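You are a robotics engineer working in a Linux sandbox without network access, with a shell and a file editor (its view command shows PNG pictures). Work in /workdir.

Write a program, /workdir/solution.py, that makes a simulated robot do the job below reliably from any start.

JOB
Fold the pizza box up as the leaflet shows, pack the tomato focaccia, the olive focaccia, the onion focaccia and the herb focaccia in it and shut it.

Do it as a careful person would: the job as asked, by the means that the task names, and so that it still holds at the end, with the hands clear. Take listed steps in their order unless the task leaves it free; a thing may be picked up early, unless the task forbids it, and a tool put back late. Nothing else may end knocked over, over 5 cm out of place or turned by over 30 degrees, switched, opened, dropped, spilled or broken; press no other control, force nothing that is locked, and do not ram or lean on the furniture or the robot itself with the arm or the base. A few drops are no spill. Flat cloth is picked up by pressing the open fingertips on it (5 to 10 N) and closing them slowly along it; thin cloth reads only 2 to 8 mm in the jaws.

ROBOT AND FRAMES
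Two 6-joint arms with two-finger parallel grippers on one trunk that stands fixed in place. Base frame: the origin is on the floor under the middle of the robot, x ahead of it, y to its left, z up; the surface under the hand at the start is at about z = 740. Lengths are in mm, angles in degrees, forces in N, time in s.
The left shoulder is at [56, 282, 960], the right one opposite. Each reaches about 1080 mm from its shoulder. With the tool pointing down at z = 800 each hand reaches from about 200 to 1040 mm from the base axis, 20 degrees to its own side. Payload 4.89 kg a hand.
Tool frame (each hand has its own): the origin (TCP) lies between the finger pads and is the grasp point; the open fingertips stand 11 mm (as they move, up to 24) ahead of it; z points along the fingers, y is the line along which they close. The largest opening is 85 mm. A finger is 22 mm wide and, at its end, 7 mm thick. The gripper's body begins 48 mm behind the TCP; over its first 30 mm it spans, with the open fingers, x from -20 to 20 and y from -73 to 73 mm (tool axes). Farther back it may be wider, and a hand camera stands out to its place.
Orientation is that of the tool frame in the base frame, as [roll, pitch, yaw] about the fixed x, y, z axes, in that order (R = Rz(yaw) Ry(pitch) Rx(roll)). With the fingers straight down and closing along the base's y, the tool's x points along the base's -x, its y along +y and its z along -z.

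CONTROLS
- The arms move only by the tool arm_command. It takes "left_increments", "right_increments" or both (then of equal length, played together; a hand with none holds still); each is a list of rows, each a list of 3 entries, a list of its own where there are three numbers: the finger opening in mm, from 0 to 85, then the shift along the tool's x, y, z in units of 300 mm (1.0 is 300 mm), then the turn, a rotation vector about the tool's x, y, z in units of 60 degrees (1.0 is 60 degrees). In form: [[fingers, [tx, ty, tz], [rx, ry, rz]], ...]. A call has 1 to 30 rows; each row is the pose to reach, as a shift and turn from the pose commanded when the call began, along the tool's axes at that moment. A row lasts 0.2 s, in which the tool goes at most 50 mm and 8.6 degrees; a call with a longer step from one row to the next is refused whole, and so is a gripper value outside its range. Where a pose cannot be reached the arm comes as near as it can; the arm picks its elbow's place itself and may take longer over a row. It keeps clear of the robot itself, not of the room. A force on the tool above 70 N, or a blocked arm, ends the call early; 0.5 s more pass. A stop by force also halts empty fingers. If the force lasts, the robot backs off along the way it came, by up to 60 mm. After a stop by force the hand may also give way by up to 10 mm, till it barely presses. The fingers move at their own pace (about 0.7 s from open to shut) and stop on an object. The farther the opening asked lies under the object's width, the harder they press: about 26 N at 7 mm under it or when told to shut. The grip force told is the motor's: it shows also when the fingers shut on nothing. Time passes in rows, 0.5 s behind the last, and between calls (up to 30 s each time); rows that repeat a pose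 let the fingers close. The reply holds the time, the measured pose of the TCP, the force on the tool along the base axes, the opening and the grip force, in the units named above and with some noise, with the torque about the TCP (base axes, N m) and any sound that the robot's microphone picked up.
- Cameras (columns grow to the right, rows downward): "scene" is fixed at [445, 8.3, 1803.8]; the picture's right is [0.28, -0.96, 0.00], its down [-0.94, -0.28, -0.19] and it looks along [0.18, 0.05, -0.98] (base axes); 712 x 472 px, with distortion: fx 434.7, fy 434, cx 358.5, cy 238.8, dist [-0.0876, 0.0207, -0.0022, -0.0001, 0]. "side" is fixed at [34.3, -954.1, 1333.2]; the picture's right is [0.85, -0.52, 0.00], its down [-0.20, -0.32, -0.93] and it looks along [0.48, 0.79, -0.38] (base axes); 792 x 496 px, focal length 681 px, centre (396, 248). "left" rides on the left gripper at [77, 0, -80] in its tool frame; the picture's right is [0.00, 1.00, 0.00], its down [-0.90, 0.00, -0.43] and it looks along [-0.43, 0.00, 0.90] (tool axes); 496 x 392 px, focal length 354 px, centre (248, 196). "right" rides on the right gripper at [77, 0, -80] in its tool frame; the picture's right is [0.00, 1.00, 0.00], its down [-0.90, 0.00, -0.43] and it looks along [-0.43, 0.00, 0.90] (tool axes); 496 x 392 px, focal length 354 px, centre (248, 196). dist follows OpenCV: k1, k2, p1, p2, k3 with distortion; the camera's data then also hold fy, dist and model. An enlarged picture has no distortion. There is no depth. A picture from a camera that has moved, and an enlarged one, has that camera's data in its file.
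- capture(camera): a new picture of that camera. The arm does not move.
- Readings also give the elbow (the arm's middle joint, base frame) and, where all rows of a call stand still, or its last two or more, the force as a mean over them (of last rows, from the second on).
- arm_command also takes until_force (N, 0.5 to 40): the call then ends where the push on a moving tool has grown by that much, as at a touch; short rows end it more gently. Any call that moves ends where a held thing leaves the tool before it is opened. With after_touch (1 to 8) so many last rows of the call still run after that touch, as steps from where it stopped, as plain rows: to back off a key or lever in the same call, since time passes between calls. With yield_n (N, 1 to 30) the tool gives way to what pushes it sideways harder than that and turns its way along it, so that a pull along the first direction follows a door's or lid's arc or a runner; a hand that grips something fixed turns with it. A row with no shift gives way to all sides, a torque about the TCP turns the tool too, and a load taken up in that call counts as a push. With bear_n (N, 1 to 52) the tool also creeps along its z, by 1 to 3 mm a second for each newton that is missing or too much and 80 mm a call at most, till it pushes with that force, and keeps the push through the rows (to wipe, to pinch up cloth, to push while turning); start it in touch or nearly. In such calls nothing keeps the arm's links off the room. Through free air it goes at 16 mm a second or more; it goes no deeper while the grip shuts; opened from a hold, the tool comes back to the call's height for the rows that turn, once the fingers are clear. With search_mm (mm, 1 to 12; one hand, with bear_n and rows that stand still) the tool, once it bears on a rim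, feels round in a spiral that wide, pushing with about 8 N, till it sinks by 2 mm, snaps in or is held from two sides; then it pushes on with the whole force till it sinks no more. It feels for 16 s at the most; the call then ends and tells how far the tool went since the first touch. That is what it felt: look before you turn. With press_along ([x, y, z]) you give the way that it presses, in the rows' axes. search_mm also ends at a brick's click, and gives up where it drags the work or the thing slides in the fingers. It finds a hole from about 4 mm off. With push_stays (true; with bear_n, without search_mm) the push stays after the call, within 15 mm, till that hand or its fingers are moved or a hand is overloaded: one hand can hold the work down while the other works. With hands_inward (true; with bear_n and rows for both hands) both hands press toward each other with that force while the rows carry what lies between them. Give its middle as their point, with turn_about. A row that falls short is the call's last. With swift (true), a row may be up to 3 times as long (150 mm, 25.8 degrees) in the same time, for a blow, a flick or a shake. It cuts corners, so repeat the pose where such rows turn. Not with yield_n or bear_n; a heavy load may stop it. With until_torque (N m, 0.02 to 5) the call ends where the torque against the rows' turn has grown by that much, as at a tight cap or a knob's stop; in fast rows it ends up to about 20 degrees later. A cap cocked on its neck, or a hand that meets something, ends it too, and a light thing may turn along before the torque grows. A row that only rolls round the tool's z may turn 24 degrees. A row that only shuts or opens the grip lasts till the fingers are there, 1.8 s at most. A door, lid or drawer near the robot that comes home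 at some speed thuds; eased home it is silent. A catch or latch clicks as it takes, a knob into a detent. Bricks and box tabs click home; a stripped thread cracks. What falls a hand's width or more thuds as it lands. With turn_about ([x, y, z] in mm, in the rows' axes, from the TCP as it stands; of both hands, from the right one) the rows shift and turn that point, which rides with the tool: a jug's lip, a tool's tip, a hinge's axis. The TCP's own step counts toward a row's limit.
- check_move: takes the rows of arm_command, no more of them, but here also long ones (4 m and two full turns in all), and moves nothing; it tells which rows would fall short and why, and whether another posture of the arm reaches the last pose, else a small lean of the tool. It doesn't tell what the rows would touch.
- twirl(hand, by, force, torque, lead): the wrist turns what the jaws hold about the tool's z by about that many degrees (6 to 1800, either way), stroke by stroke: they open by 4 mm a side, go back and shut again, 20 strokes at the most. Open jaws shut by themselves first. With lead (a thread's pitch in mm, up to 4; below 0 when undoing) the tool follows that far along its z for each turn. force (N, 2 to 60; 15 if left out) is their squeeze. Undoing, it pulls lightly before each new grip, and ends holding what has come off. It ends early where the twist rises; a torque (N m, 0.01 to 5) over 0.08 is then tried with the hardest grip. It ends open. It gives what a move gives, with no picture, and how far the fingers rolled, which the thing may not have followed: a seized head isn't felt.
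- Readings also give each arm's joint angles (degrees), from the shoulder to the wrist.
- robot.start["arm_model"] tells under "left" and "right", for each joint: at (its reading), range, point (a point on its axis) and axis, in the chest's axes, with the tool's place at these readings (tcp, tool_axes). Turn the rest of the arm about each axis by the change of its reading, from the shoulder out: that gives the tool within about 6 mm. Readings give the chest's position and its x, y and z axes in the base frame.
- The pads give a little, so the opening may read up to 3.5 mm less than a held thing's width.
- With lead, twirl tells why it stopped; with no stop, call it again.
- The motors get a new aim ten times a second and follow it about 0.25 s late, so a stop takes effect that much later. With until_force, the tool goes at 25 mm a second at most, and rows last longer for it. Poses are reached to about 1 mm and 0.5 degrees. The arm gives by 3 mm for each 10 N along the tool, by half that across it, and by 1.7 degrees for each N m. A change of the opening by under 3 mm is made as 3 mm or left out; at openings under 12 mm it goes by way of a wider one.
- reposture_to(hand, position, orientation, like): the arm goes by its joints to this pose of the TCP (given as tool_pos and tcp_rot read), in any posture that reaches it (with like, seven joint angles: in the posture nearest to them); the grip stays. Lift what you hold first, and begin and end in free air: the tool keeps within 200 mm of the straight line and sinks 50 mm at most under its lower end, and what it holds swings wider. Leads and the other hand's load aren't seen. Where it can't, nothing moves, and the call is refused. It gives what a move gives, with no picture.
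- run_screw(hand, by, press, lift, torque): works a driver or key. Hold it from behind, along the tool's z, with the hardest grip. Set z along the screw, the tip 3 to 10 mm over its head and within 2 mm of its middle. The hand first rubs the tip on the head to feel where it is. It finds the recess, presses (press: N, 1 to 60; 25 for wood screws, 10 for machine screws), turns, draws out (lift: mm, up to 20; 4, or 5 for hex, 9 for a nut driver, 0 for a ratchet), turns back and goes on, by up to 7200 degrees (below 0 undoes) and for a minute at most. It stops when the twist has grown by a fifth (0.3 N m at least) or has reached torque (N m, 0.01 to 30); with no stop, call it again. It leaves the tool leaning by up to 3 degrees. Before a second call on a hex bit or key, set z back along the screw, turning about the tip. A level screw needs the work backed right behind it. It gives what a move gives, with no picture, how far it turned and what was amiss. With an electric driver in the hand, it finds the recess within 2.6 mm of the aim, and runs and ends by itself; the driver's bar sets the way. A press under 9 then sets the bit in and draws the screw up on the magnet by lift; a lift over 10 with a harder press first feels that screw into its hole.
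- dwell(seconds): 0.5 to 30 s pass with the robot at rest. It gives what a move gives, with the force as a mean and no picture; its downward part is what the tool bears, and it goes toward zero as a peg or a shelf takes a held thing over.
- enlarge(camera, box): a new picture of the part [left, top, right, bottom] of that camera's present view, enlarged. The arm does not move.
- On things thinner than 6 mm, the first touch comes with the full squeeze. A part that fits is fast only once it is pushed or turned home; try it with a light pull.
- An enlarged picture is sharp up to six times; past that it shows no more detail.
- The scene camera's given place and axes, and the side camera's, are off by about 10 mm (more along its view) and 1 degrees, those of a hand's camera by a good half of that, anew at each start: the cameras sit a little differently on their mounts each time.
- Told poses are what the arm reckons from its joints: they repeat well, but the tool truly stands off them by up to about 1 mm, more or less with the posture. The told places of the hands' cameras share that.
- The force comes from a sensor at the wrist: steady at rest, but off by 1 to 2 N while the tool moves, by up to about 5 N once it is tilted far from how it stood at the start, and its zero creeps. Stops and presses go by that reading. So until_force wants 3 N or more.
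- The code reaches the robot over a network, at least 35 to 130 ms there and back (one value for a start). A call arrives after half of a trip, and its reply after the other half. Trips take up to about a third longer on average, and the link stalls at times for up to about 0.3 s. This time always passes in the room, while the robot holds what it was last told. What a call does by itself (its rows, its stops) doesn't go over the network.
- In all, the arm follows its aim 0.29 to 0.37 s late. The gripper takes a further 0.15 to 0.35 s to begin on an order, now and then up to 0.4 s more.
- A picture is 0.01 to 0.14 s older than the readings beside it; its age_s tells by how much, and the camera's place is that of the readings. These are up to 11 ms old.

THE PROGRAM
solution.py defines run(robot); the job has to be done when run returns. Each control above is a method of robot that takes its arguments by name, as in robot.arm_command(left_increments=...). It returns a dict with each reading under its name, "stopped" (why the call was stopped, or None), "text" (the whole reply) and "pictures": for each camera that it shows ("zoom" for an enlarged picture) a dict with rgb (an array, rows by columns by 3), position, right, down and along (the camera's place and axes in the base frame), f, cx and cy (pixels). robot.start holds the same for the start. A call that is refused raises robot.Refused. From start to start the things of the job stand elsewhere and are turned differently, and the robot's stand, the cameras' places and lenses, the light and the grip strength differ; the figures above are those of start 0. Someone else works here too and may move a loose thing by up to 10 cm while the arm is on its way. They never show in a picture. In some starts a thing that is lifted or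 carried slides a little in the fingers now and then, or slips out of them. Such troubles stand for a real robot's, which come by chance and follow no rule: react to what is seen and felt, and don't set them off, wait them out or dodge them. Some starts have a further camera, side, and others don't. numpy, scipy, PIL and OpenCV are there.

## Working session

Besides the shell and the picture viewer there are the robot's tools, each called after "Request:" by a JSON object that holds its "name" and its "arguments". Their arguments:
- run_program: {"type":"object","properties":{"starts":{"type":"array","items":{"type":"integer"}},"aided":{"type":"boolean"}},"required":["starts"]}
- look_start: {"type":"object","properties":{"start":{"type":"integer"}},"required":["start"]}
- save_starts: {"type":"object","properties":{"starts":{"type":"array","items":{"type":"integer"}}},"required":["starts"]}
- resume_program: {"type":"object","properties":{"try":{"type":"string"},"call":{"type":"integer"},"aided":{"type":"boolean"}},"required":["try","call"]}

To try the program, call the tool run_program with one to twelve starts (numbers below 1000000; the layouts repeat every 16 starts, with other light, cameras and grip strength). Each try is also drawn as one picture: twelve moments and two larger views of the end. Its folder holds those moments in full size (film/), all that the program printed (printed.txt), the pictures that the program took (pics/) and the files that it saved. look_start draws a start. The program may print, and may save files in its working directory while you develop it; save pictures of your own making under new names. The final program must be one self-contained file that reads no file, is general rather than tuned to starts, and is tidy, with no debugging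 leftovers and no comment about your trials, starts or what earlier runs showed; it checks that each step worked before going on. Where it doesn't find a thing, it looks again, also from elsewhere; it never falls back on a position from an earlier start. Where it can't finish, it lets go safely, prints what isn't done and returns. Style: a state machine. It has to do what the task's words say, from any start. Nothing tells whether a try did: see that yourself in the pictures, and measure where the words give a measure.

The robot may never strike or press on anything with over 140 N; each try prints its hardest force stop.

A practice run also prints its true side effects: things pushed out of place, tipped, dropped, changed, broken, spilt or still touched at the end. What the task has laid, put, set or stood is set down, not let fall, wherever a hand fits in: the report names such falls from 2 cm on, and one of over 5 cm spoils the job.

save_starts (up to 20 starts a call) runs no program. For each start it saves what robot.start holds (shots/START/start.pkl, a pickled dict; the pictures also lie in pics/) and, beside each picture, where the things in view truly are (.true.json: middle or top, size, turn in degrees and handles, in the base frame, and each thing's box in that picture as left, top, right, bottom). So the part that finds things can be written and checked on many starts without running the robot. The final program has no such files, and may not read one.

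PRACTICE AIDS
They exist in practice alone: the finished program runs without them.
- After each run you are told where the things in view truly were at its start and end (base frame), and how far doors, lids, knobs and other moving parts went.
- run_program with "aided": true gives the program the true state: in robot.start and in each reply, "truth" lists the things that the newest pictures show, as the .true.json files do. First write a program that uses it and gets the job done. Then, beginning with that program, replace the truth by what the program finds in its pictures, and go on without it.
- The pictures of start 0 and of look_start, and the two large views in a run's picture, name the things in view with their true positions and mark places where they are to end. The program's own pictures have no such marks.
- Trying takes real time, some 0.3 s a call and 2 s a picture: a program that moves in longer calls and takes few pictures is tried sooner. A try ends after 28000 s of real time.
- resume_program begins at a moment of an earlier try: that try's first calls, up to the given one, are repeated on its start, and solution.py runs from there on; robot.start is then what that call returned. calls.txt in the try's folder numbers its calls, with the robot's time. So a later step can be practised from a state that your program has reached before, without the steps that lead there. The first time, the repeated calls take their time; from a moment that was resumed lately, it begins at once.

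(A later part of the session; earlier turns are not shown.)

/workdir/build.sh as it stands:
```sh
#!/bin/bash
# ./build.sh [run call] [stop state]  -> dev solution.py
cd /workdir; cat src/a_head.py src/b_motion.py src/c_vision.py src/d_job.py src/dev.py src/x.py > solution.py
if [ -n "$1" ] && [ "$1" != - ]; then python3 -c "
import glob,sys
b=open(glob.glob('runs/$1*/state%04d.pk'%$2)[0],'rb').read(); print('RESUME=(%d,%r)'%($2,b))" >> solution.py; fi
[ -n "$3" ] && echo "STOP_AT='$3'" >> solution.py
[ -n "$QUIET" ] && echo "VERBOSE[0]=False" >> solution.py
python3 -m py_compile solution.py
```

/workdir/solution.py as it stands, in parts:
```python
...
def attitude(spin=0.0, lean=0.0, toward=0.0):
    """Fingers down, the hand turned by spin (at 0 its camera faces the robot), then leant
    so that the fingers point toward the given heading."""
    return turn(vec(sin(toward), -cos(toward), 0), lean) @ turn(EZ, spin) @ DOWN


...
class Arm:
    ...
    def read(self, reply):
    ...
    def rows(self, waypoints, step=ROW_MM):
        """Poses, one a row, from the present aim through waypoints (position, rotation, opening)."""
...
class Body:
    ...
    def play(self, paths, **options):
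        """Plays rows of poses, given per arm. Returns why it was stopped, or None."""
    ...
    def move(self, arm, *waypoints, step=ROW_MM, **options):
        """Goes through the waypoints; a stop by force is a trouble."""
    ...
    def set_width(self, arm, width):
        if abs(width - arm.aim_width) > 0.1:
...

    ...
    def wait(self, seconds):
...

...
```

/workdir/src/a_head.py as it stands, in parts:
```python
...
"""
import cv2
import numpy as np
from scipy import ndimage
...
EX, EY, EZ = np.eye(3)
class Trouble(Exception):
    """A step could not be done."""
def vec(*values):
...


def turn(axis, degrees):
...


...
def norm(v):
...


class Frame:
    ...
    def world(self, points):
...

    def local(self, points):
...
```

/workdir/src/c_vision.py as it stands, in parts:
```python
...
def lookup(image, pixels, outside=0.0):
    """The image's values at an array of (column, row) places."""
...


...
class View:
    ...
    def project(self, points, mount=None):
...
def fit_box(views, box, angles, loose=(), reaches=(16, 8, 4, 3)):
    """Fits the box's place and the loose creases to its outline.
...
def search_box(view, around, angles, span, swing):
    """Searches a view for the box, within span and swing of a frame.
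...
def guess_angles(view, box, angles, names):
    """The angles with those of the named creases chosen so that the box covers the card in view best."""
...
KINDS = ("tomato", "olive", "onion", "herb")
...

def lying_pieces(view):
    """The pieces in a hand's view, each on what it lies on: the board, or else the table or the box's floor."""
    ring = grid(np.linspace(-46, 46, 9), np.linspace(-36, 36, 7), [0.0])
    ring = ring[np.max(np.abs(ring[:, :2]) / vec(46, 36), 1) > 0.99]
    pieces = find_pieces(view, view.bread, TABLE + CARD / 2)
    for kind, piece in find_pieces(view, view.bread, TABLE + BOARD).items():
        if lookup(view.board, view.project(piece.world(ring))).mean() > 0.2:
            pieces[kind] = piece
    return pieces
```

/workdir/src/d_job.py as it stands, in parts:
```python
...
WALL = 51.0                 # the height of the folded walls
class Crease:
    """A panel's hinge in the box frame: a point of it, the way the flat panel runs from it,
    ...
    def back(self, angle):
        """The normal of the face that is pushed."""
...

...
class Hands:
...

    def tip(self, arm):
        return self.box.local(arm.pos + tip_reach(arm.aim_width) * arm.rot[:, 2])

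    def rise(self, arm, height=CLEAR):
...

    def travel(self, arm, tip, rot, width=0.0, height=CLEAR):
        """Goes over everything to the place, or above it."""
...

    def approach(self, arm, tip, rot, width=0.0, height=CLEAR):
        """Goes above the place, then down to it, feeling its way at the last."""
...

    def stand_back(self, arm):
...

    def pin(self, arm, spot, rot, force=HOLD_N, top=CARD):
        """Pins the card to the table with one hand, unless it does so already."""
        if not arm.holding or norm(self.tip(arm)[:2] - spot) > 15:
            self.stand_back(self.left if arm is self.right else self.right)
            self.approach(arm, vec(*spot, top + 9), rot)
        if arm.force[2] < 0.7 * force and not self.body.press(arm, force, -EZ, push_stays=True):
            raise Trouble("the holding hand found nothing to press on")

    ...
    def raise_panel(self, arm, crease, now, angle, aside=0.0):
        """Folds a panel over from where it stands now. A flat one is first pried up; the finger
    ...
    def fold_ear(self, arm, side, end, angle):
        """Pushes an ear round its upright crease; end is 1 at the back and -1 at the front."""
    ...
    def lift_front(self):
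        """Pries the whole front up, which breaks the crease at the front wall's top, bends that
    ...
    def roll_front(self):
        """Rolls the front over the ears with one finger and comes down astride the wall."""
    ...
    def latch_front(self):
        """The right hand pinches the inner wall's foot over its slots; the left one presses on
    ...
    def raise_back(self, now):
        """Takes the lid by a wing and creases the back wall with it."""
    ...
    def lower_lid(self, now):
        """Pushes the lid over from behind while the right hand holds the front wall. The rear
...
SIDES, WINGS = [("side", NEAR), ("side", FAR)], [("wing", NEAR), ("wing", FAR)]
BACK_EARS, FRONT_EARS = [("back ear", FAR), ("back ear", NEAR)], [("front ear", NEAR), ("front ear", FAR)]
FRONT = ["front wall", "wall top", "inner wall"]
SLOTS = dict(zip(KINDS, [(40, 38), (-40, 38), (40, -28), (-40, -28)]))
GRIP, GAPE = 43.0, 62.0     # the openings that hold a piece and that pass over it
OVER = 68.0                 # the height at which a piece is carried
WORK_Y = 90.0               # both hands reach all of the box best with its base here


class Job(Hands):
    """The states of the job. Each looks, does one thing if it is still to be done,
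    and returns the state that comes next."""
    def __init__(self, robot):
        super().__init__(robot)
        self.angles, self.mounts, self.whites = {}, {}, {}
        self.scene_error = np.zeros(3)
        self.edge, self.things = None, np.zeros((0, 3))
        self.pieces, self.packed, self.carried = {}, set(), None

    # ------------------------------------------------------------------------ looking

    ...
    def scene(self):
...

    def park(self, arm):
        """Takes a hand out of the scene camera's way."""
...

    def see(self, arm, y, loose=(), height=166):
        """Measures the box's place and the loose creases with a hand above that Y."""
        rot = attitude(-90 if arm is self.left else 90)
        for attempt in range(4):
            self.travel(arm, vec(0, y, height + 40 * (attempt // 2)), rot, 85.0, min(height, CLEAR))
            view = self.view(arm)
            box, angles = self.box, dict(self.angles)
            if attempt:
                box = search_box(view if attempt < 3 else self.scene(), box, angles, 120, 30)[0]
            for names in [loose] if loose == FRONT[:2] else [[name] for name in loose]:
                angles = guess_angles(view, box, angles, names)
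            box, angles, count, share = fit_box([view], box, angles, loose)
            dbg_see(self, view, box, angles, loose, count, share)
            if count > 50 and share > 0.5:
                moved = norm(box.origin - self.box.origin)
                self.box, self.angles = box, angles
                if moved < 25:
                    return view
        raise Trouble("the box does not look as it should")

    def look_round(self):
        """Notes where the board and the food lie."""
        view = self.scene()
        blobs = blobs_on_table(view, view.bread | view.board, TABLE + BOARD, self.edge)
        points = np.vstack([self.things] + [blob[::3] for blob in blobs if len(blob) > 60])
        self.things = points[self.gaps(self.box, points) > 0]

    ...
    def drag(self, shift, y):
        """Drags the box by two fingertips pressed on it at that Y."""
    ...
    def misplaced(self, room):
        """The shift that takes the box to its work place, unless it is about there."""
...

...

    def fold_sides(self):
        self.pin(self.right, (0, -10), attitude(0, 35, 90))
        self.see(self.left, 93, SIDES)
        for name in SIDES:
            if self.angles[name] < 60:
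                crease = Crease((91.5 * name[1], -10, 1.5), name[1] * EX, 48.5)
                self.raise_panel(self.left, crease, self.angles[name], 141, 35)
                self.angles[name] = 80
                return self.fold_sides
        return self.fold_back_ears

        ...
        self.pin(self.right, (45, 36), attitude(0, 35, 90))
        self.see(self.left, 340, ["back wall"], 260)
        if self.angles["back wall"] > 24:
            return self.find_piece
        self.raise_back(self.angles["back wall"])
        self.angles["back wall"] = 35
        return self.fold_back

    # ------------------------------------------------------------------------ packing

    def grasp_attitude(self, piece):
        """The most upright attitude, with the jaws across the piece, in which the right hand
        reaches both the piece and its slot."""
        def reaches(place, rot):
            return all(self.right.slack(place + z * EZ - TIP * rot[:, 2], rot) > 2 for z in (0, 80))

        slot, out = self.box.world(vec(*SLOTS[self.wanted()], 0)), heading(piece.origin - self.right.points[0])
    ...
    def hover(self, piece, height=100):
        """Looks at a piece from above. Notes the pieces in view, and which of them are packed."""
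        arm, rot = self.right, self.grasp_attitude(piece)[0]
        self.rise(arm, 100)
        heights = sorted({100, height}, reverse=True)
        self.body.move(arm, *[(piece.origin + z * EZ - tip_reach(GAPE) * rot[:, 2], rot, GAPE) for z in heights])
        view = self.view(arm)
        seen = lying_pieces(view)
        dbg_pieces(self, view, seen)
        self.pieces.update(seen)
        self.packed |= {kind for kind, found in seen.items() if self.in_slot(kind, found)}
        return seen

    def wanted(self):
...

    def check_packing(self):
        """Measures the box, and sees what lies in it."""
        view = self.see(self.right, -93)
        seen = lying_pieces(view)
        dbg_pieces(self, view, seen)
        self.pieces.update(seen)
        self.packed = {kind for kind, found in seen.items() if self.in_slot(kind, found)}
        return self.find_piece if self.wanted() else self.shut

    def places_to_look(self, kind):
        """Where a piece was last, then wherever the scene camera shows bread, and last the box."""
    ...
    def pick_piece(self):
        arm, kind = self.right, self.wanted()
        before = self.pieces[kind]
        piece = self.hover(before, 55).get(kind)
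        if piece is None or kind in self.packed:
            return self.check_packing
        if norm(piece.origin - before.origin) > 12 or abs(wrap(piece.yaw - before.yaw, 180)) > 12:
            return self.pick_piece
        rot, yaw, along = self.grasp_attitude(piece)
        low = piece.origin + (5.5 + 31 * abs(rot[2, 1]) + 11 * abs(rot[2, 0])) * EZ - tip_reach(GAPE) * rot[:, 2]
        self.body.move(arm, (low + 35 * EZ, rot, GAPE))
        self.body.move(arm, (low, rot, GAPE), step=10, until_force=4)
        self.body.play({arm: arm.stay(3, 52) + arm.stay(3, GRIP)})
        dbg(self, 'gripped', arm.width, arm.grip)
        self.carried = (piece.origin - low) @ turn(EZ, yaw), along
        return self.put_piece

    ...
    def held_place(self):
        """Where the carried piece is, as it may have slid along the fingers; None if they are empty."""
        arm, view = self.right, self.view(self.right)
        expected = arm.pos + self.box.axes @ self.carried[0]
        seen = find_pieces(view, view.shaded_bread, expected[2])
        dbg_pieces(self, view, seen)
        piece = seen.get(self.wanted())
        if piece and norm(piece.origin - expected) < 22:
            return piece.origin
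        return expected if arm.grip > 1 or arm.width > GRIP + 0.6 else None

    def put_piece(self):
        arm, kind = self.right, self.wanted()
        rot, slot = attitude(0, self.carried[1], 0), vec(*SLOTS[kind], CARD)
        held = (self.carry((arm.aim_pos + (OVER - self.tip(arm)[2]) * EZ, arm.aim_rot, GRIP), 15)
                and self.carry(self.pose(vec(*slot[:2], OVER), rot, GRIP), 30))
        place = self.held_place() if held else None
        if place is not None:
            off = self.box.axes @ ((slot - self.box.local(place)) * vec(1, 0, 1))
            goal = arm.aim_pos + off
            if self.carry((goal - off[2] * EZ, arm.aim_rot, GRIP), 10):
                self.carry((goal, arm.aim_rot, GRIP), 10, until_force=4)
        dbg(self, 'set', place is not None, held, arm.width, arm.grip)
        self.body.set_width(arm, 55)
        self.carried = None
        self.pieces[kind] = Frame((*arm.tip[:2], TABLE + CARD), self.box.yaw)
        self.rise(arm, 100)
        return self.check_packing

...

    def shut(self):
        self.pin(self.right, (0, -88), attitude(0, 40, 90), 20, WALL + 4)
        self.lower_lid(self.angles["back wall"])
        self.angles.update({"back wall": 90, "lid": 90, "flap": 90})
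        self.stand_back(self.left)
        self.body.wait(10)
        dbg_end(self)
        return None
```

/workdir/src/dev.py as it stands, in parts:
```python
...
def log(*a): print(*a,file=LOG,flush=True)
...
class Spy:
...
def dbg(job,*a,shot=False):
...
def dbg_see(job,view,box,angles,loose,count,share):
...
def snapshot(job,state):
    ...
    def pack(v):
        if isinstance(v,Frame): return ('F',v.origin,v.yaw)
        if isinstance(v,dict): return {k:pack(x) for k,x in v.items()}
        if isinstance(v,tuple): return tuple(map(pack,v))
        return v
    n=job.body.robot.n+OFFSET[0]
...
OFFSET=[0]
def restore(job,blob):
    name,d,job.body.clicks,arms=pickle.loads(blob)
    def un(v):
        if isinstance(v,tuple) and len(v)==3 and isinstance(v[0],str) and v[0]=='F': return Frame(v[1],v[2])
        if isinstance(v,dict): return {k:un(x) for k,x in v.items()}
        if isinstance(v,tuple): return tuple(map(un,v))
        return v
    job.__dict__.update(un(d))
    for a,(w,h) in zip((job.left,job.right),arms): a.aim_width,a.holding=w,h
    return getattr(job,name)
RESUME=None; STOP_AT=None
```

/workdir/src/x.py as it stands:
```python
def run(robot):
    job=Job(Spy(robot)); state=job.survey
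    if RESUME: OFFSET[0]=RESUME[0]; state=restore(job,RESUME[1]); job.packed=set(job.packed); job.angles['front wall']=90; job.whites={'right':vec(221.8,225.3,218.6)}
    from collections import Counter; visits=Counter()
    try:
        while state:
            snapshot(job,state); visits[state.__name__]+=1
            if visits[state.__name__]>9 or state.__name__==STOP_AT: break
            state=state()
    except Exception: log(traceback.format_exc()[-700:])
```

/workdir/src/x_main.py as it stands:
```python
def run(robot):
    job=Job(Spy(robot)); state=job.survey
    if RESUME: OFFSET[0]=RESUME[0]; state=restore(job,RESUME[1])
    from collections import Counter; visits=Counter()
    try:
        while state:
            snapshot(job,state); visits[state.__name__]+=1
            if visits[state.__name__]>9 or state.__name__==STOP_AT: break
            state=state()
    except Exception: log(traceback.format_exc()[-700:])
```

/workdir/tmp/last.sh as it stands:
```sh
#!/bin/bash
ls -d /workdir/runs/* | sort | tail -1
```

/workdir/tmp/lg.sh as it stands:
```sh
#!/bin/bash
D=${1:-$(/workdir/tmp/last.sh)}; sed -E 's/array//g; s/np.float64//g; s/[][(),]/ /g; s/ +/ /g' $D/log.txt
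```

View /workdir/tmp/m.png

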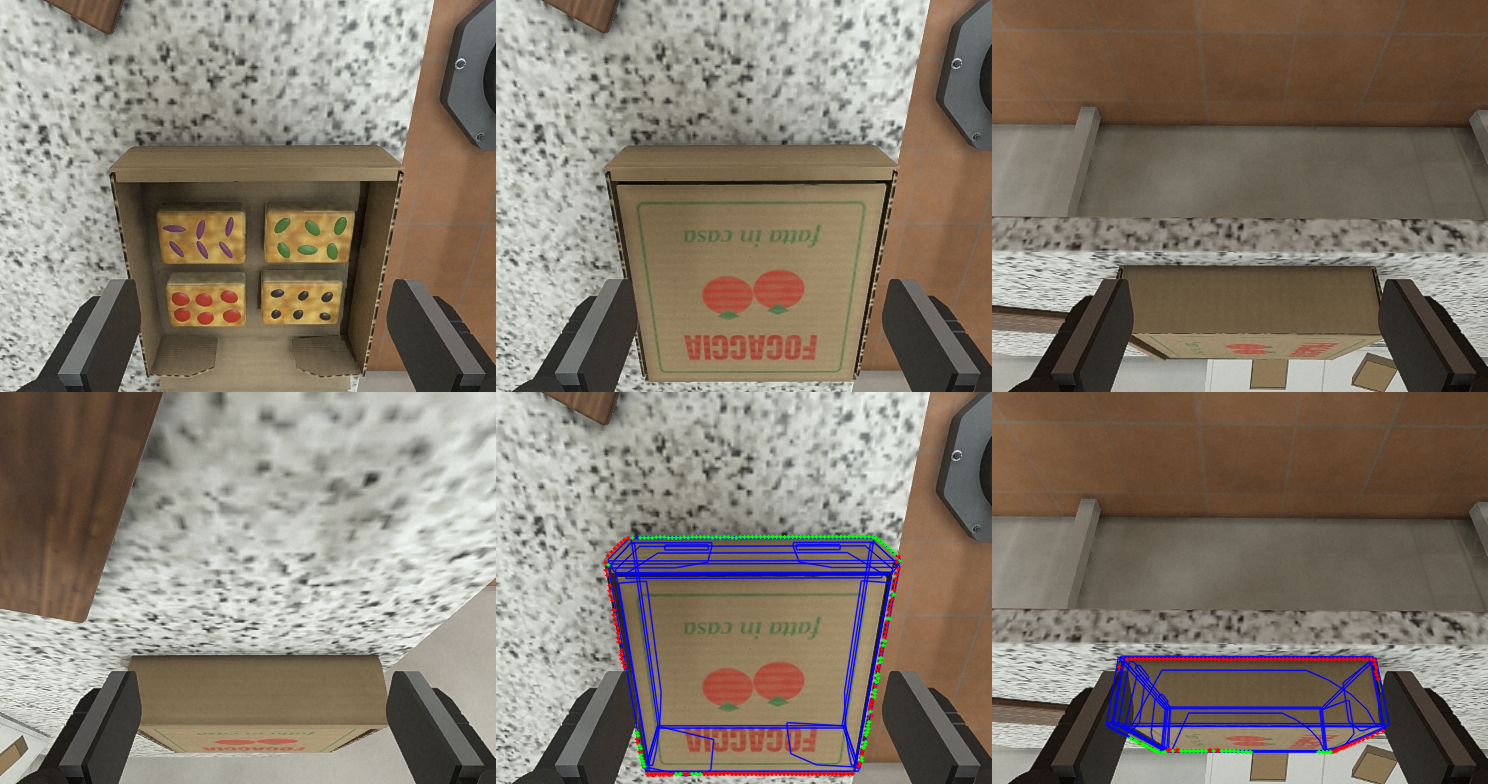

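```bash
cd /workdir && python3 - <<'E'
p='src/c_vision.py'; s=open(p).read()
s=s.replace('''def lying_pieces(view):
    """The pieces in a hand's view, each on what it lies on: the board, or else the table or the box's floor."""''','''def lying_pieces(view, box):
    """The pieces in a hand's view, each on what it lies on: the board, or else the table or the box's floor."""''')
s=s.replace('''        if lookup(view.board, view.project(piece.world(ring))).mean() > 0.2:
''','''        outside = np.abs(box.local(piece.origin)[:2]).max() > 100
        if outside and lookup(view.board, view.project(piece.world(ring))).mean() > 0.2:
''')
open(p,'w').write(s)

p='src/a_head.py'; s=open(p).read()
s=s.replace('import cv2\n','from collections import Counter, namedtuple\n\nimport cv2\n')
open(p,'w').write(s)

p='src/d_job.py'; s=open(p).read()
def rep(a,b,n=1):
    global s
    assert s.count(a)==n,(a,s.count(a)); s=s.replace(a,b)
rep('''FRONT = ["front wall", "wall top", "inner wall"]
''','''FRONT, COVER = ["front wall", "wall top"], ["back wall", "lid"]
STEPS = ("the sides", "the back ears", "the front ears", "the front wall", "the lid's wings and flap", "the back wall")
''')
rep('''WORK_Y = 90.0               # both hands reach all of the box best with its base here
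''','''WORK_Y = 90.0               # both hands reach all of the box best with its base here
VISITS, TROUBLES = 14, 10   # how often a state may be entered, and how much may go wrong in all

Grasp = namedtuple("Grasp", "offset lean waypoint")
''')
rep('''        self.pieces, self.packed, self.carried = {}, set(), None
''','''        self.pieces, self.packed, self.carried = {}, set(), None
        self.visits, self.folds_done, self.is_shut = Counter(), 0, False
''')
a=s.index('    def see(self, arm, y'); b=s.index('    def look_round')
s=s[:a]+'''    def see(self, arm, y, loose=(), height=166, x=0, rot=None):
        """Measures the box's place and the loose creases, with a hand above that place."""
        rot = attitude(-90 if arm is self.left else 90) if rot is None else rot
        for attempt in range(4):
            self.travel(arm, vec(x, y, height + 40 * (attempt // 2)), rot, GRIP if self.carried else 85.0)
            view = self.view(arm)
            box, angles = self.box, dict(self.angles)
            if attempt:
                box = search_box(view if attempt < 3 else self.scene(), box, angles, 120, 30)[0]
            for names in [loose] if loose in (FRONT, COVER) else [[name] for name in loose]:
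                angles = guess_angles(view, box, angles, names)
            box, angles, count, share = fit_box([view], box, angles, loose)
            dbg_see(self, view, box, angles, loose, count, share)
            if count > 50 and share > 0.5:
                moved = norm(box.origin - self.box.origin)
                self.box, self.angles = box, angles
                if moved < 25:
                    return view
        raise Trouble("the box does not look as it should")

    def hold_and_see(self, holder, spot, rot, *where):
        """Pins the box with one hand and measures it with the other."""
        for _ in range(3):
            self.pin(holder, spot, rot)
            self.see(self.other(holder), *where)
            if norm(self.tip(holder)[:2] - spot) < 15:
                return
        raise Trouble("the box does not stay under the holding hand")

'''+s[b:]
rep('''    def tip(self, arm):
''','''    def other(self, arm):
        return self.left if arm is self.right else self.right

    def tip(self, arm):
''')
rep('self.stand_back(self.left if arm is self.right else self.right)','self.stand_back(self.other(arm))')
a=s.index('    def fold_sides(self):'); b=s.index('    # ------------------------------------------------------------------------ packing')
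s=s[:a]+'''    def folded_so_far(self, step, then):
        self.folds_done = STEPS.index(step) + 1
        return then

    def fold_sides(self):
        self.hold_and_see(self.right, (0, -10), attitude(0, 35, 90), 93, SIDES)
        for name in SIDES:
            if self.angles[name] < 60:
                crease = Crease((91.5 * name[1], -10, 1.5), name[1] * EX, 48.5)
                self.raise_panel(self.left, crease, self.angles[name], 141, 35)
                self.angles[name] = 80
                return self.fold_sides
        return self.folded_so_far("the sides", self.fold_back_ears)

    def fold_back_ears(self):
        self.hold_and_see(self.right, (0, -10), attitude(0, 35, 90), 93, SIDES + BACK_EARS)
        for name in BACK_EARS:
            if self.angles[name] < 70:
                self.fold_ear(self.left, name[1], 1, 152)
                self.angles[name] = 87
                return self.fold_back_ears
        return self.folded_so_far("the back ears", self.fold_front_ears)

    def fold_front_ears(self):
        self.hold_and_see(self.left, (0, 30), attitude(0, 35, -90), -93, SIDES + FRONT_EARS)
        for name in FRONT_EARS:
            if self.angles[name] < 70:
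                self.fold_ear(self.right, name[1], -1, 146)
                self.angles[name] = 85
                return self.fold_front_ears
        return self.folded_so_far("the front ears", self.fold_front)

    def fold_front(self):
        self.hold_and_see(self.left, (0, 30), attitude(0, 35, -90), -138, FRONT)
        if self.angles["front wall"] > 80:
            return self.check_front
        if self.angles["front wall"] + self.angles["wall top"] < 30:
            self.lift_front()
            self.angles.update({"front wall": 23, "wall top": 29})
            return self.fold_front
        self.body.clicks = 0
        self.roll_front()
        self.latch_front()
        return self.check_front

    def check_front(self):
        """The wall has to stand by itself, and both its tabs must have clicked."""
        self.angles.update({name: 90 for name in FRONT + ["inner wall"] + SIDES + FRONT_EARS})
        self.hold_and_see(self.left, (0, 30), attitude(0, 35, -90), -93, ["front wall"])
        if self.angles["front wall"] < 80:
            self.angles.update({"wall top": 32, "inner wall": 68})
            return self.fold_front
        self.angles["front wall"] = 90
        if self.body.clicks < 2 and self.visits["check_front"] < 4:
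            self.approach(self.right, vec(-35, -86, 20), attitude(0, 28, 0), 45)
            self.latch_front()
            return self.check_front
        return self.folded_so_far("the front wall", self.shift_box)

    def shift_box(self):
        self.stand_back(self.right)
        self.see(self.left, 93)
        shift = self.misplaced(135)
        if shift is None:
            return self.fold_lid_edges
        self.drag(shift, 220)
        return self.shift_box

    def fold_lid_edges(self):
        self.hold_and_see(self.right, (0, 205), attitude(-8, 40, 82), 330, WINGS + ["flap"])
        for name in WINGS:
            if self.angles[name] < 84:
                crease = Crease((87 * name[1], 212, 1.5), name[1] * EX, 40)
                self.raise_panel(self.left, crease, self.angles[name], 156, 55)
                self.angles[name] = 92
                return self.fold_lid_edges
        if self.angles["flap"] < 48:
            self.raise_panel(self.left, Crease((0, 327.5, 1.5), EY, 40), self.angles["flap"], 98)
            self.angles["flap"] = 62
            return self.fold_lid_edges
        return self.folded_so_far("the lid's wings and flap", self.fold_back)

    def fold_back(self):
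        self.hold_and_see(self.right, (45, 36), attitude(0, 35, 90), 340, ["back wall"], 260)
        if self.angles["back wall"] > 24:
            return self.folded_so_far("the back wall", self.check_packing)
        self.raise_back(self.angles["back wall"])
        self.angles["back wall"] = 35
        return self.fold_back

'''+s[b:]
rep('lying_pieces(view)','lying_pieces(view, self.box)',2)
rep('''        return self.find_piece if self.wanted() else self.shut

    def places''','''        return self.put_piece if self.carried else self.find_piece if self.wanted() else self.shut

    def places''')
rep('self.carried = (piece.origin - low) @ turn(EZ, yaw), along','self.carried = Grasp((piece.origin - low) @ turn(EZ, yaw), along, (low, rot, GRIP))')
rep('self.carried[0]','self.carried.offset'); rep('self.carried[1]','self.carried.lean')
a=s.index('    def shut(self):')
s=s[:a]+'''    def shut(self):
        self.pin(self.right, (0, -88), attitude(0, 40, 90), 20, WALL + 4)
        self.lower_lid(self.angles["back wall"])
        self.angles.update({name: 90 for name in COVER + WINGS + ["flap"]})
        return self.check_lid

    def check_lid(self):
        """Looks across the box, once the lid has had the time to spring back."""
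        for arm in (self.left, self.right):
            self.stand_back(arm)
        self.body.wait(15)
        self.see(self.right, -100, COVER, 166, -140, attitude(25, 15, 25))
        self.is_shut = self.angles["back wall"] > 80 and self.angles["back wall"] + self.angles["lid"] > 176
        dbg(self, 'end', self.is_shut, shot=True)
        return None

    # ------------------------------------------------------------------------ troubles

    def back_off(self):
        """Frees the working hands; one that pins the card keeps it down meanwhile."""
        for arm in (self.left, self.right):
            if not arm.holding:
                if arm.grip > 5 and arm.width > 1.5 and not (self.carried and arm is self.right):
                    self.body.set_width(arm, min(85.0, arm.width + 25))
                if self.box is not None:
                    self.rise(arm)

    def recover(self, state):
        """The state that looks again after a trouble in this one."""
        self.back_off()
        if state in (self.find_piece, self.pick_piece, self.put_piece):
            return self.check_packing
        return {self.calibrate: self.survey, self.shut: self.check_lid}.get(state, state)

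    def let_go(self):
        """Sets a carried piece back where it lay, and takes the hands clear."""
        self.back_off()
        if self.carried:
            low, rot, width = self.carried.waypoint
            self.body.move(self.right, (low + 110 * EZ, rot, width))
            self.body.play({self.right: self.right.rows([(low, rot, width)], 10)}, until_force=4)
            self.body.set_width(self.right, GAPE)
        for arm in (self.left, self.right):
            self.park(arm)

    def undone(self):
        return ([f"folding {step}" for step in STEPS[self.folds_done:]]
                + [f"packing the {kind} focaccia" for kind in KINDS if kind not in self.packed]
                + ["shutting the lid"] * (not self.is_shut))
'''
open(p,'w').write(s)
open('src/e_run.py','w').write('''

def run(robot):
    job = Job(robot)
    state, failed, troubles = job.survey, False, 0
    while state and job.visits[state.__name__] < VISITS and troubles < TROUBLES:
        try:
            if failed:
                state, failed = job.recover(state), False
            job.visits[state.__name__] += 1
            dbg_state(job, state)
            state = state()
        except (Trouble, robot.Refused) as trouble:
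            print(f"{state.__name__}: {trouble}")
            dbg_trouble(job, trouble)
            failed, troubles = True, troubles + 1
    try:
        job.let_go()
    except (Trouble, robot.Refused) as trouble:
        print(f"letting go: {trouble}")
    print("Not done: " + ", ".join(job.undone()) if job.undone() else "The box is folded, packed and shut.")
''')
p='src/dev.py'; s=open(p).read()
rep('''        if isinstance(v,tuple): return tuple(map(pack,v))
''','''        if isinstance(v,Grasp): return ('G',*v)
        if isinstance(v,tuple): return tuple(map(pack,v))
''')
rep('''        if isinstance(v,dict): return {k:un(x) for k,x in v.items()}
''','''        if isinstance(v,tuple) and len(v)==4 and isinstance(v[0],str) and v[0]=='G': return Grasp(*v[1:])
        if isinstance(v,dict): return {k:un(x) for k,x in v.items()}
''')
rep("    job.__dict__.update(un(d))\n","    job.__dict__.update(un(d)); job.visits=Counter(job.visits); job.packed=set(job.packed)\n")
s+='''class Stop(Exception): pass
def dbg_state(job,state):
    snapshot(job,state)
    if state.__name__==STOP_AT: raise Stop()
def dbg_trouble(job,t):
    tb=traceback.extract_tb(t.__traceback__)
    log(' TROUBLE',str(t)[:120],[f'{f.name}:{f.lineno}' for f in tb[1:]]); dbg(job,'trouble',shot=True)
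    if HALT[0]: raise Stop()
HALT=[False]
'''
open(p,'w').write(s)
open('src/x_main.py','w').write('''final_run=run; RealJob=Job
def PATCH(job): pass
def Job(robot):
    job=RealJob(robot)
    if RESUME: OFFSET[0]=RESUME[0]; job.survey=restore(job,RESUME[1]); PATCH(job)
    return job
def run(robot):
    try: final_run(Spy(robot))
    except Stop: log('stopped')
    except Exception: log(traceback.format_exc()[-900:])
''')
E
cp src/x_main.py src/x.py; sed -i 's#src/d_job.py src/dev.py#src/d_job.py src/e_run.py src/dev.py#' build.sh; grep -n "FRONT" src/d_job.py | head -20; QUIET=1 ./build.sh && python3 -m pyflakes solution.py 2>/dev/null | head; echo built
```

```text
287:BACK_EARS, FRONT_EARS = [("back ear", FAR), ("back ear", NEAR)], [("front ear", NEAR), ("front ear", FAR)]
288:FRONT, COVER = ["front wall", "wall top"], ["back wall", "lid"]
336:            for names in [loose] if loose in (FRONT, COVER) else [[name] for name in loose]:
496:        self.hold_and_see(self.left, (0, 30), attitude(0, 35, -90), -93, SIDES + FRONT_EARS)
497:        for name in FRONT_EARS:
505:        self.hold_and_see(self.left, (0, 30), attitude(0, 35, -90), -138, FRONT)
519:        self.angles.update({name: 90 for name in FRONT + ["inner wall"] + SIDES + FRONT_EARS})
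built
```

Request:
{"name": "run_program", "arguments": {"starts": [1,3,4,6], "aided": true}}

```text
start 1: the program ran to its end; ended at 808 s after 394 calls; force stops 0; side effects: none; picture: runs/050_start1/film.png
truly, at the start (base frame, mm): pizza box middle [621.0, 51.0, 741.0], turned 12.0 degrees; tomato focaccia middle [831.0, -122.0, 760.0], turned -161.0 degrees; pizza box inside top [621.0, 53.0, 743.0], turned 12.0 degrees; olive focaccia middle [860.0, -196.0, 760.0], turned -167.0 degrees; onion focaccia middle [874.0, -276.0, 760.0], turned -161.0 degrees; herb focaccia middle [903.0, -351.0, 760.0], turned -167.0 degrees; pizza box right back ear middle [710.0, 193.0, 741.0], turned to 0.0 degrees (shut 90.0, open 0.0); pizza box right lid wing middle [676.0, 307.0, 741.0], turned to 0.0 degrees (shut 90.0, open 0.0); pizza box back wall middle [597.0, 169.0, 741.0], turned to -0.0 degrees (shut 90.0, open 0.0); pizza box lid middle [573.0, 283.0, 741.0], turned to 0.0 degrees (shut 90.0, open 0.0); pizza box right side middle [735.0, 75.0, 741.0], turned to 0.0 degrees (shut 90.0, open 0.0); leaflet middle [979.0, 297.0, 873.0], turned -98.0 degrees; pizza box lid flap middle [550.0, 391.0, 741.0], turned to 0.0 degrees (shut 90.0, open 0.0); pizza box left back ear middle [484.0, 145.0, 741.0], turned to 0.0 degrees (shut 90.0, open 0.0); pizza box left lid wing middle [469.0, 264.0, 741.0], turned to 0.0 degrees (shut 90.0, open 0.0); pizza box left side middle [508.0, 28.0, 741.0], turned to 0.0 degrees (shut 90.0, open 0.0)
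truly, at the end (base frame, mm): pizza box middle [593.0, 91.0, 741.0], turned 1.0 degrees; tomato focaccia middle [633.0, 130.0, 753.0], turned -179.0 degrees; pizza box inside top [593.0, 92.0, 743.0], turned 1.0 degrees; olive focaccia middle [552.0, 129.0, 753.0], turned -179.0 degrees; onion focaccia middle [634.0, 63.0, 753.0], turned -179.0 degrees; herb focaccia middle [553.0, 63.0, 753.0], turned -180.0 degrees; pizza box left back ear middle [527.0, 183.0, 766.0], turned to 89.5 degrees (shut 90.0, open 0.0); pizza box back wall middle [591.0, 188.0, 766.0], turned to 87.5 degrees (shut 90.0, open 0.0)
truly, parts that move: pizza box right back ear turns from 90 (shut) to 0 (open) degrees: 0 at the start, -8.5 to 147.8 on the way, 89.4 at the end; pizza box right lid wing turns from 90 (shut) to 0 (open) degrees: 0 at the start, 0 to 156.6 on the way, 92.2 at the end; pizza box back wall turns from 90 (shut) to 0 (open) degrees: -0 at the start, -0.4 to 90.5 on the way, 87.5 at the end; pizza box lid turns from 90 (shut) to 0 (open) degrees: 0 at the start, -0.9 to 94.1 on the way, 94.1 at the end; pizza box right side turns from 90 (shut) to 0 (open) degrees: 0 at the start, 0 to 138.6 on the way, 89.5 at the end; pizza box lid flap turns from 90 (shut) to 0 (open) degrees: 0 at the start, 0 to 103.3 on the way, 85.6 at the end; pizza box left back ear turns from 90 (shut) to 0 (open) degrees: 0 at the start, -9.4 to 147.4 on the way, 89.5 at the end; pizza box left lid wing turns from 90 (shut) to 0 (open) degrees: 0 at the start, -0.5 to 155.2 on the way, 89.4 at the end
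The box is folded, packed and shut.

start 3: the program ran to its end; ended at 853 s after 419 calls; force stops 0; side effects: focaccia broken; picture: runs/050_start3/film.png
truly, at the start (base frame, mm): pizza box middle [750.0, 148.0, 741.0], turned 5.0 degrees; tomato focaccia middle [744.0, -224.0, 760.0], turned -89.0 degrees; pizza box inside top [750.0, 150.0, 743.0], turned 5.0 degrees; olive focaccia middle [824.0, -218.0, 760.0], turned -95.0 degrees; onion focaccia middle [904.0, -229.0, 760.0], turned -89.0 degrees; herb focaccia middle [984.0, -223.0, 760.0], turned -95.0 degrees; pizza box left side middle [635.0, 138.0, 741.0], turned to 0.0 degrees (shut 90.0, open 0.0); pizza box left back ear middle [624.0, 257.0, 741.0], turned to 0.0 degrees (shut 90.0, open 0.0); pizza box left front ear middle [647.0, 16.0, 741.0], turned to -0.0 degrees (shut 90.0, open 0.0); pizza box back wall middle [739.0, 269.0, 741.0], turned to -0.0 degrees (shut 90.0, open 0.0); pizza box front wall middle [761.0, 28.0, 741.0], turned to -0.0 degrees (shut 90.0, open 0.0); pizza box wall top middle [764.0, 1.0, 741.0], turned to -0.0 degrees (shut 90.0, open 0.0); pizza box left lid wing middle [623.0, 377.0, 741.0], turned to 0.0 degrees (shut 90.0, open 0.0); pizza box inner wall middle [766.0, -26.0, 741.0], turned to 0.0 degrees (shut 90.0, open 0.0); pizza box lid middle [728.0, 384.0, 741.0], turned to 0.0 degrees (shut 90.0, open 0.0); pizza box right side middle [865.0, 159.0, 741.0], turned to 0.0 degrees (shut 90.0, open 0.0)
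truly, at the end (base frame, mm): pizza box middle [692.0, 94.0, 741.0], turned 0.0 degrees; tomato focaccia middle [735.0, 132.0, 753.0], turned 180.0 degrees; pizza box inside top [692.0, 96.0, 743.0], turned 0.0 degrees; olive focaccia middle [653.0, 132.0, 753.0], turned 180.0 degrees; onion focaccia middle [729.0, 66.0, 753.0], turned -180.0 degrees; herb focaccia middle [654.0, 67.0, 753.0], turned 180.0 degrees; pizza box left back ear middle [627.0, 187.0, 766.0], turned to 89.5 degrees (shut 90.0, open 0.0)
truly, parts that move: pizza box left side turns from 90 (shut) to 0 (open) degrees: 0 at the start, -0.1 to 138.5 on the way, 89.5 at the end; pizza box left back ear turns from 90 (shut) to 0 (open) degrees: 0 at the start, -8.3 to 149 on the way, 89.5 at the end; pizza box left front ear turns from 90 (shut) to 0 (open) degrees: -0 at the start, -8.3 to 140.8 on the way, 89.6 at the end; pizza box back wall turns from 90 (shut) to 0 (open) degrees: -0 at the start, -0.2 to 90.5 on the way, 87.5 at the end; pizza box front wall turns from 90 (shut) to 0 (open) degrees: -0 at the start, -0 to 91.4 on the way, 89.4 at the end; pizza box wall top turns from 90 (shut) to 0 (open) degrees: -0 at the start, -0 to 86.2 on the way, 86.1 at the end; pizza box left lid wing turns from 90 (shut) to 0 (open) degrees: 0 at the start, -0.3 to 155 on the way, 89.8 at the end; pizza box inner wall turns from 90 (shut) to 0 (open) degrees: 0 at the start, 0 to 121.8 on the way, 93 at the end
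The box is folded, packed and shut.

start 4: the program ran to its end; ended at 846 s after 392 calls; force stops 0; side effects: none; picture: runs/050_start4/film.png
truly, at the start (base frame, mm): pizza box middle [764.0, 229.0, 741.0], turned 1.0 degrees; tomato focaccia middle [983.0, -279.0, 760.0], turned 46.0 degrees; pizza box inside top [764.0, 231.0, 743.0], turned 1.0 degrees; olive focaccia middle [923.0, -226.0, 760.0], turned 40.0 degrees; onion focaccia middle [874.0, -161.0, 760.0], turned 46.0 degrees; herb focaccia middle [814.0, -108.0, 760.0], turned 40.0 degrees; pizza box left side middle [649.0, 226.0, 741.0], turned to 0.0 degrees (shut 90.0, open 0.0); pizza box left front ear middle [652.0, 104.0, 741.0], turned to -0.0 degrees (shut 90.0, open 0.0); pizza box left back ear middle [646.0, 346.0, 741.0], turned to 0.0 degrees (shut 90.0, open 0.0); pizza box front wall middle [768.0, 109.0, 741.0], turned to -0.0 degrees (shut 90.0, open 0.0); pizza box back wall middle [761.0, 350.0, 741.0], turned to -0.0 degrees (shut 90.0, open 0.0); pizza box left lid wing middle [652.0, 466.0, 741.0], turned to 0.0 degrees (shut 90.0, open 0.0); pizza box wall top middle [768.0, 81.0, 741.0], turned to -0.0 degrees (shut 90.0, open 0.0); pizza box inner wall middle [769.0, 54.0, 741.0], turned to 0.0 degrees (shut 90.0, open 0.0); pizza box lid middle [758.0, 465.0, 741.0], turned to 0.0 degrees (shut 90.0, open 0.0); pizza box right side middle [880.0, 232.0, 741.0], turned to 0.0 degrees (shut 90.0, open 0.0)
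truly, at the end (base frame, mm): pizza box middle [741.0, 108.0, 741.0], turned 1.0 degrees; tomato focaccia middle [783.0, 148.0, 753.0], turned 1.0 degrees; pizza box inside top [741.0, 110.0, 743.0], turned 1.0 degrees; olive focaccia middle [704.0, 147.0, 753.0], turned 1.0 degrees; onion focaccia middle [786.0, 81.0, 753.0], turned 1.0 degrees; herb focaccia middle [705.0, 79.0, 753.0], turned 1.0 degrees
truly, parts that move: pizza box left side turns from 90 (shut) to 0 (open) degrees: 0 at the start, -0.1 to 139.4 on the way, 89.4 at the end; pizza box left front ear turns from 90 (shut) to 0 (open) degrees: -0 at the start, -10.1 to 143.4 on the way, 89.6 at the end; pizza box left back ear turns from 90 (shut) to 0 (open) degrees: 0 at the start, -10.1 to 147.4 on the way, 89.4 at the end; pizza box front wall turns from 90 (shut) to 0 (open) degrees: -0 at the start, -0 to 91 on the way, 89.4 at the end; pizza box back wall turns from 90 (shut) to 0 (open) degrees: -0 at the start, -0.5 to 90.5 on the way, 87.4 at the end; pizza box left lid wing turns from 90 (shut) to 0 (open) degrees: 0 at the start, -0.1 to 156.2 on the way, 89.6 at the end; pizza box wall top turns from 90 (shut) to 0 (open) degrees: -0 at the start, -0 to 86.6 on the way, 86.6 at the end; pizza box inner wall turns from 90 (shut) to 0 (open) degrees: 0 at the start, 0 to 121.5 on the way, 92.6 at the end
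The box is folded, packed and shut.

start 6: the program ran to its end; ended at 787 s after 391 calls; force stops 0; side effects: focaccia broken; picture: runs/050_start6/film.png
truly, at the start (base frame, mm): pizza box middle [627.0, 121.0, 741.0], turned -3.0 degrees; tomato focaccia middle [767.0, -153.0, 760.0], turned -168.0 degrees; pizza box inside top [627.0, 123.0, 743.0], turned -3.0 degrees; olive focaccia middle [787.0, -231.0, 760.0], turned -174.0 degrees; onion focaccia middle [792.0, -311.0, 760.0], turned -168.0 degrees; herb focaccia middle [812.0, -389.0, 760.0], turned -174.0 degrees; pizza box left side middle [512.0, 126.0, 741.0], turned to 0.0 degrees (shut 90.0, open 0.0); pizza box left back ear middle [518.0, 247.0, 741.0], turned to 0.0 degrees (shut 90.0, open 0.0); pizza box back wall middle [633.0, 242.0, 741.0], turned to -0.0 degrees (shut 90.0, open 0.0); pizza box left front ear middle [506.0, 4.0, 741.0], turned to -0.0 degrees (shut 90.0, open 0.0); pizza box front wall middle [621.0, 0.0, 741.0], turned to -0.0 degrees (shut 90.0, open 0.0); pizza box left lid wing middle [533.0, 365.0, 741.0], turned to 0.0 degrees (shut 90.0, open 0.0); pizza box wall top middle [620.0, -27.0, 741.0], turned to -0.0 degrees (shut 90.0, open 0.0); pizza box right side middle [743.0, 115.0, 741.0], turned to 0.0 degrees (shut 90.0, open 0.0); pizza box lid middle [638.0, 357.0, 741.0], turned to 0.0 degrees (shut 90.0, open 0.0); pizza box right back ear middle [748.0, 236.0, 741.0], turned to 0.0 degrees (shut 90.0, open 0.0)
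truly, at the end (base frame, mm): pizza box middle [598.0, 98.0, 741.0], turned -2.0 degrees; tomato focaccia middle [640.0, 134.0, 753.0], turned 178.0 degrees; pizza box inside top [598.0, 99.0, 743.0], turned -2.0 degrees; olive focaccia middle [558.0, 137.0, 753.0], turned 178.0 degrees; onion focaccia middle [636.0, 68.0, 753.0], turned 178.0 degrees; herb focaccia middle [556.0, 71.0, 753.0], turned 178.0 degrees; pizza box left back ear middle [536.0, 193.0, 766.0], turned to 89.5 degrees (shut 90.0, open 0.0); pizza box back wall middle [601.0, 195.0, 766.0], turned to 87.4 degrees (shut 90.0, open 0.0)
truly, parts that move: pizza box left side turns from 90 (shut) to 0 (open) degrees: 0 at the start, 0 to 139 on the way, 89.4 at the end; pizza box left back ear turns from 90 (shut) to 0 (open) degrees: 0 at the start, -9.3 to 148.7 on the way, 89.5 at the end; pizza box back wall turns from 90 (shut) to 0 (open) degrees: -0 at the start, -0.2 to 90.5 on the way, 87.4 at the end; pizza box left front ear turns from 90 (shut) to 0 (open) degrees: -0 at the start, -9.3 to 141.1 on the way, 89.6 at the end; pizza box front wall turns from 90 (shut) to 0 (open) degrees: -0 at the start, -0 to 92.6 on the way, 89.4 at the end; pizza box left lid wing turns from 90 (shut) to 0 (open) degrees: 0 at the start, 0 to 155.4 on the way, 89.7 at the end; pizza box wall top turns from 90 (shut) to 0 (open) degrees: -0 at the start, -0 to 86.6 on the way, 86.5 at the end; pizza box right side turns from 90 (shut) to 0 (open) degrees: 0 at the start, 0 to 139.1 on the way, 89.4 at the end
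The box is folded, packed and shut.
```

```bash
cd /workdir; for s in 1 3 4 6; do echo "--- $s"; tmp/lg.sh runs/050_start$s | sed -n '/check_packing/,$p' | grep -E "gripped|set |STOP|TROUBLE|HEARD|TEXT|end|down" | cut -c1-150; done; cat runs/050_start3/printed.txt; ls runs/050_start3 | grep -v -E "pkl|pk$"
```

```text
--- 1
 #292 gripped 44.4 2.7 | | R 233.6 -216.8 12.1 F 1.1 0.9 1.5 
 #298 set True True 44.4 2.0 | | R 38.9 38.4 5.1 F 1.3 1.4 0.5 
 #313 gripped 44.4 2.4 | | R 262.6 -292.4 12.2 F 1.4 1.1 0.8 
 #319 set True True 44.4 2.3 | | R -42.1 38.2 5.2 F 1.2 0.6 0.7 
 #334 gripped 44.4 2.2 | | R 275.1 -371.4 11.9 F 1.5 1.1 1.3 
 #340 set True True 44.4 1.7 | | R 39.5 -28. 5.2 F 1.1 1.4 -0.1 
 #355 gripped 44.4 2.1 | | R 302.1 -447.2 11.8 F 1.3 0.9 0.6 
 #361 set True True 44.4 2.4 | | R -43. -27.2 4.9 F 1.5 0.8 0.2 
 #382 down | BW=88 LID=94 fS=90 FL=91 nS=90 | L 0.6 59.3 30.5 F -0. -1. 0.8 R 0.4 -159.8 110.4 F -0.2 0.2 -1. 
 #390 end True | |
--- 3
 #301 gripped 44.1 2.8 | | R 53.3 -320.9 11.6 F -0.7 0.9 1.6 
 #307 set True True 44.1 2.6 | | R 40.5 38.2 4.7 F -0.4 1.2 1.1 
 #322 gripped 44.1 2.7 | | R 132.9 -315. 12.2 F -0.2 0.8 2.3 
 #328 set True True 44.1 2.7 | | R -41.3 37.8 5.3 F -0.1 0.7 1.1 
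 STOP stopped in row 6 right hand : the held thing left the tool; the commanded pose is now the measured one
 #343 gripped 44.1 2.0 | | R 213.4 -325.2 11.4 F -0.4 1. 1. 
 #349 set True True 43.5 1.4 | | R 35. -27.8 4.8 F 0.1 1.1 1.1 
 STOP stopped in row 6 right hand : the held thing left the tool; the commanded pose is now the measured one
 #364 gripped 44.5 3.5 | | R 294.1 -320.7 17. F -0.2 1.4 1.4 
 STOP stopped in row 3 right hand : the held thing left the tool; the commanded pose is now the measured one
 #365 set False False 43.5 0.5 | | R 294.2 -321. 48.7 F -0.5 1.2 0.1 
 STOP stopped in row 6 right hand : the held thing left the tool; the commanded pose is now the measured one
 #380 gripped 44.1 2.3 | | R 298.1 -321.1 16.8 F -0.7 1.4 1.7 
 STOP stopped in row 6 right hand : the force on the tool changed by as much as was asked; the commanded pose now l
 #386 set True True 43.1 1.0 | | R -41. -27.8 12.5 F -0.3 1.1 0.4 
 #407 down | LID=94 FL=91 | L 0.9 59.6 30.8 F -0.5 -0.3 2. R 0.2 -159.8 110.4 F -0. 0.9 0. 
 #415 end True | |
--- 4
 #290 gripped 44.1 2.5 | | R 233.2 -392.2 13.7 F 0.3 -1.5 3.1 
 #296 set True True 44.1 2.4 | | R 39.9 38.3 7.3 F -0.3 -1.4 1.4 
 #311 gripped 44.1 2.8 | | R 173.2 -337.2 11.8 F -0.2 -1.1 2.6 
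 #317 set True True 44.1 2.8 | | R -39.1 38.6 4.8 F -0.2 -1.1 1.8 
 #332 gripped 44.1 2.3 | | R 126.3 -273.7 12.1 F -0.1 -1.7 2.6 
 #338 set True True 44.1 2.1 | | R 41.5 -27.9 5.1 F -0.6 -1.7 2.5 
 #353 gripped 44.4 2.6 | | R 66.5 -219.1 11.7 F -0.2 -1.3 2.1 
 #359 set True True 44.4 2.2 | | R -39.1 -28.4 5.1 F -0.8 -1.4 1.4 
 #380 down | LID=94 FL=91 | L 0.6 59.8 31.1 F 1. -1.3 2.7 R -0.3 -159.5 110. F -0.1 -0.3 -0.2 
 #388 end True | |
--- 6
 #288 gripped 44.0 2.5 | | R 174.1 -245.8 12.1 F 1.5 0.9 2.6 
 #294 set True True 44.0 2.6 | | R 38.5 37.8 4.8 F 1.3 0.8 0.8 
 STOP stopped in row 6 right hand : the held thing left the tool; the commanded pose is now the measured one
 #309 gripped 43.1 1.2 | | R 197. -323. 11.4 F 0.9 0.9 0.3 
 #315 set True True 43.1 1.4 | | R -43.2 37.8 5. F 1. 0.8 0.7 
 #330 gripped 44.0 2.4 | | R 204.1 -403.3 12.2 F 0.8 0.6 2.3 
 #336 set True True 44.0 2.5 | | R 37.3 -28. 5. F 0.3 0.8 2.1 
 #351 gripped 44.0 3.0 | | R 227.4 -479.6 11.9 F 1.4 1. 1.9 
 #357 set True True 44.0 2.1 | | R -42.5 -28. 4.6 F 1.3 0.8 2.2 
 #379 down | LID=94 FL=91 | L 0.6 59.7 31.1 F -1.5 -0.9 2.6 R 0.3 -159.2 110. F 0.1 0.9 -0.1 
 #387 end True | |
The box is folded, packed and shut.
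calls.txt
film
film.png
log.txt
pics
printed.txt
solution.py
```

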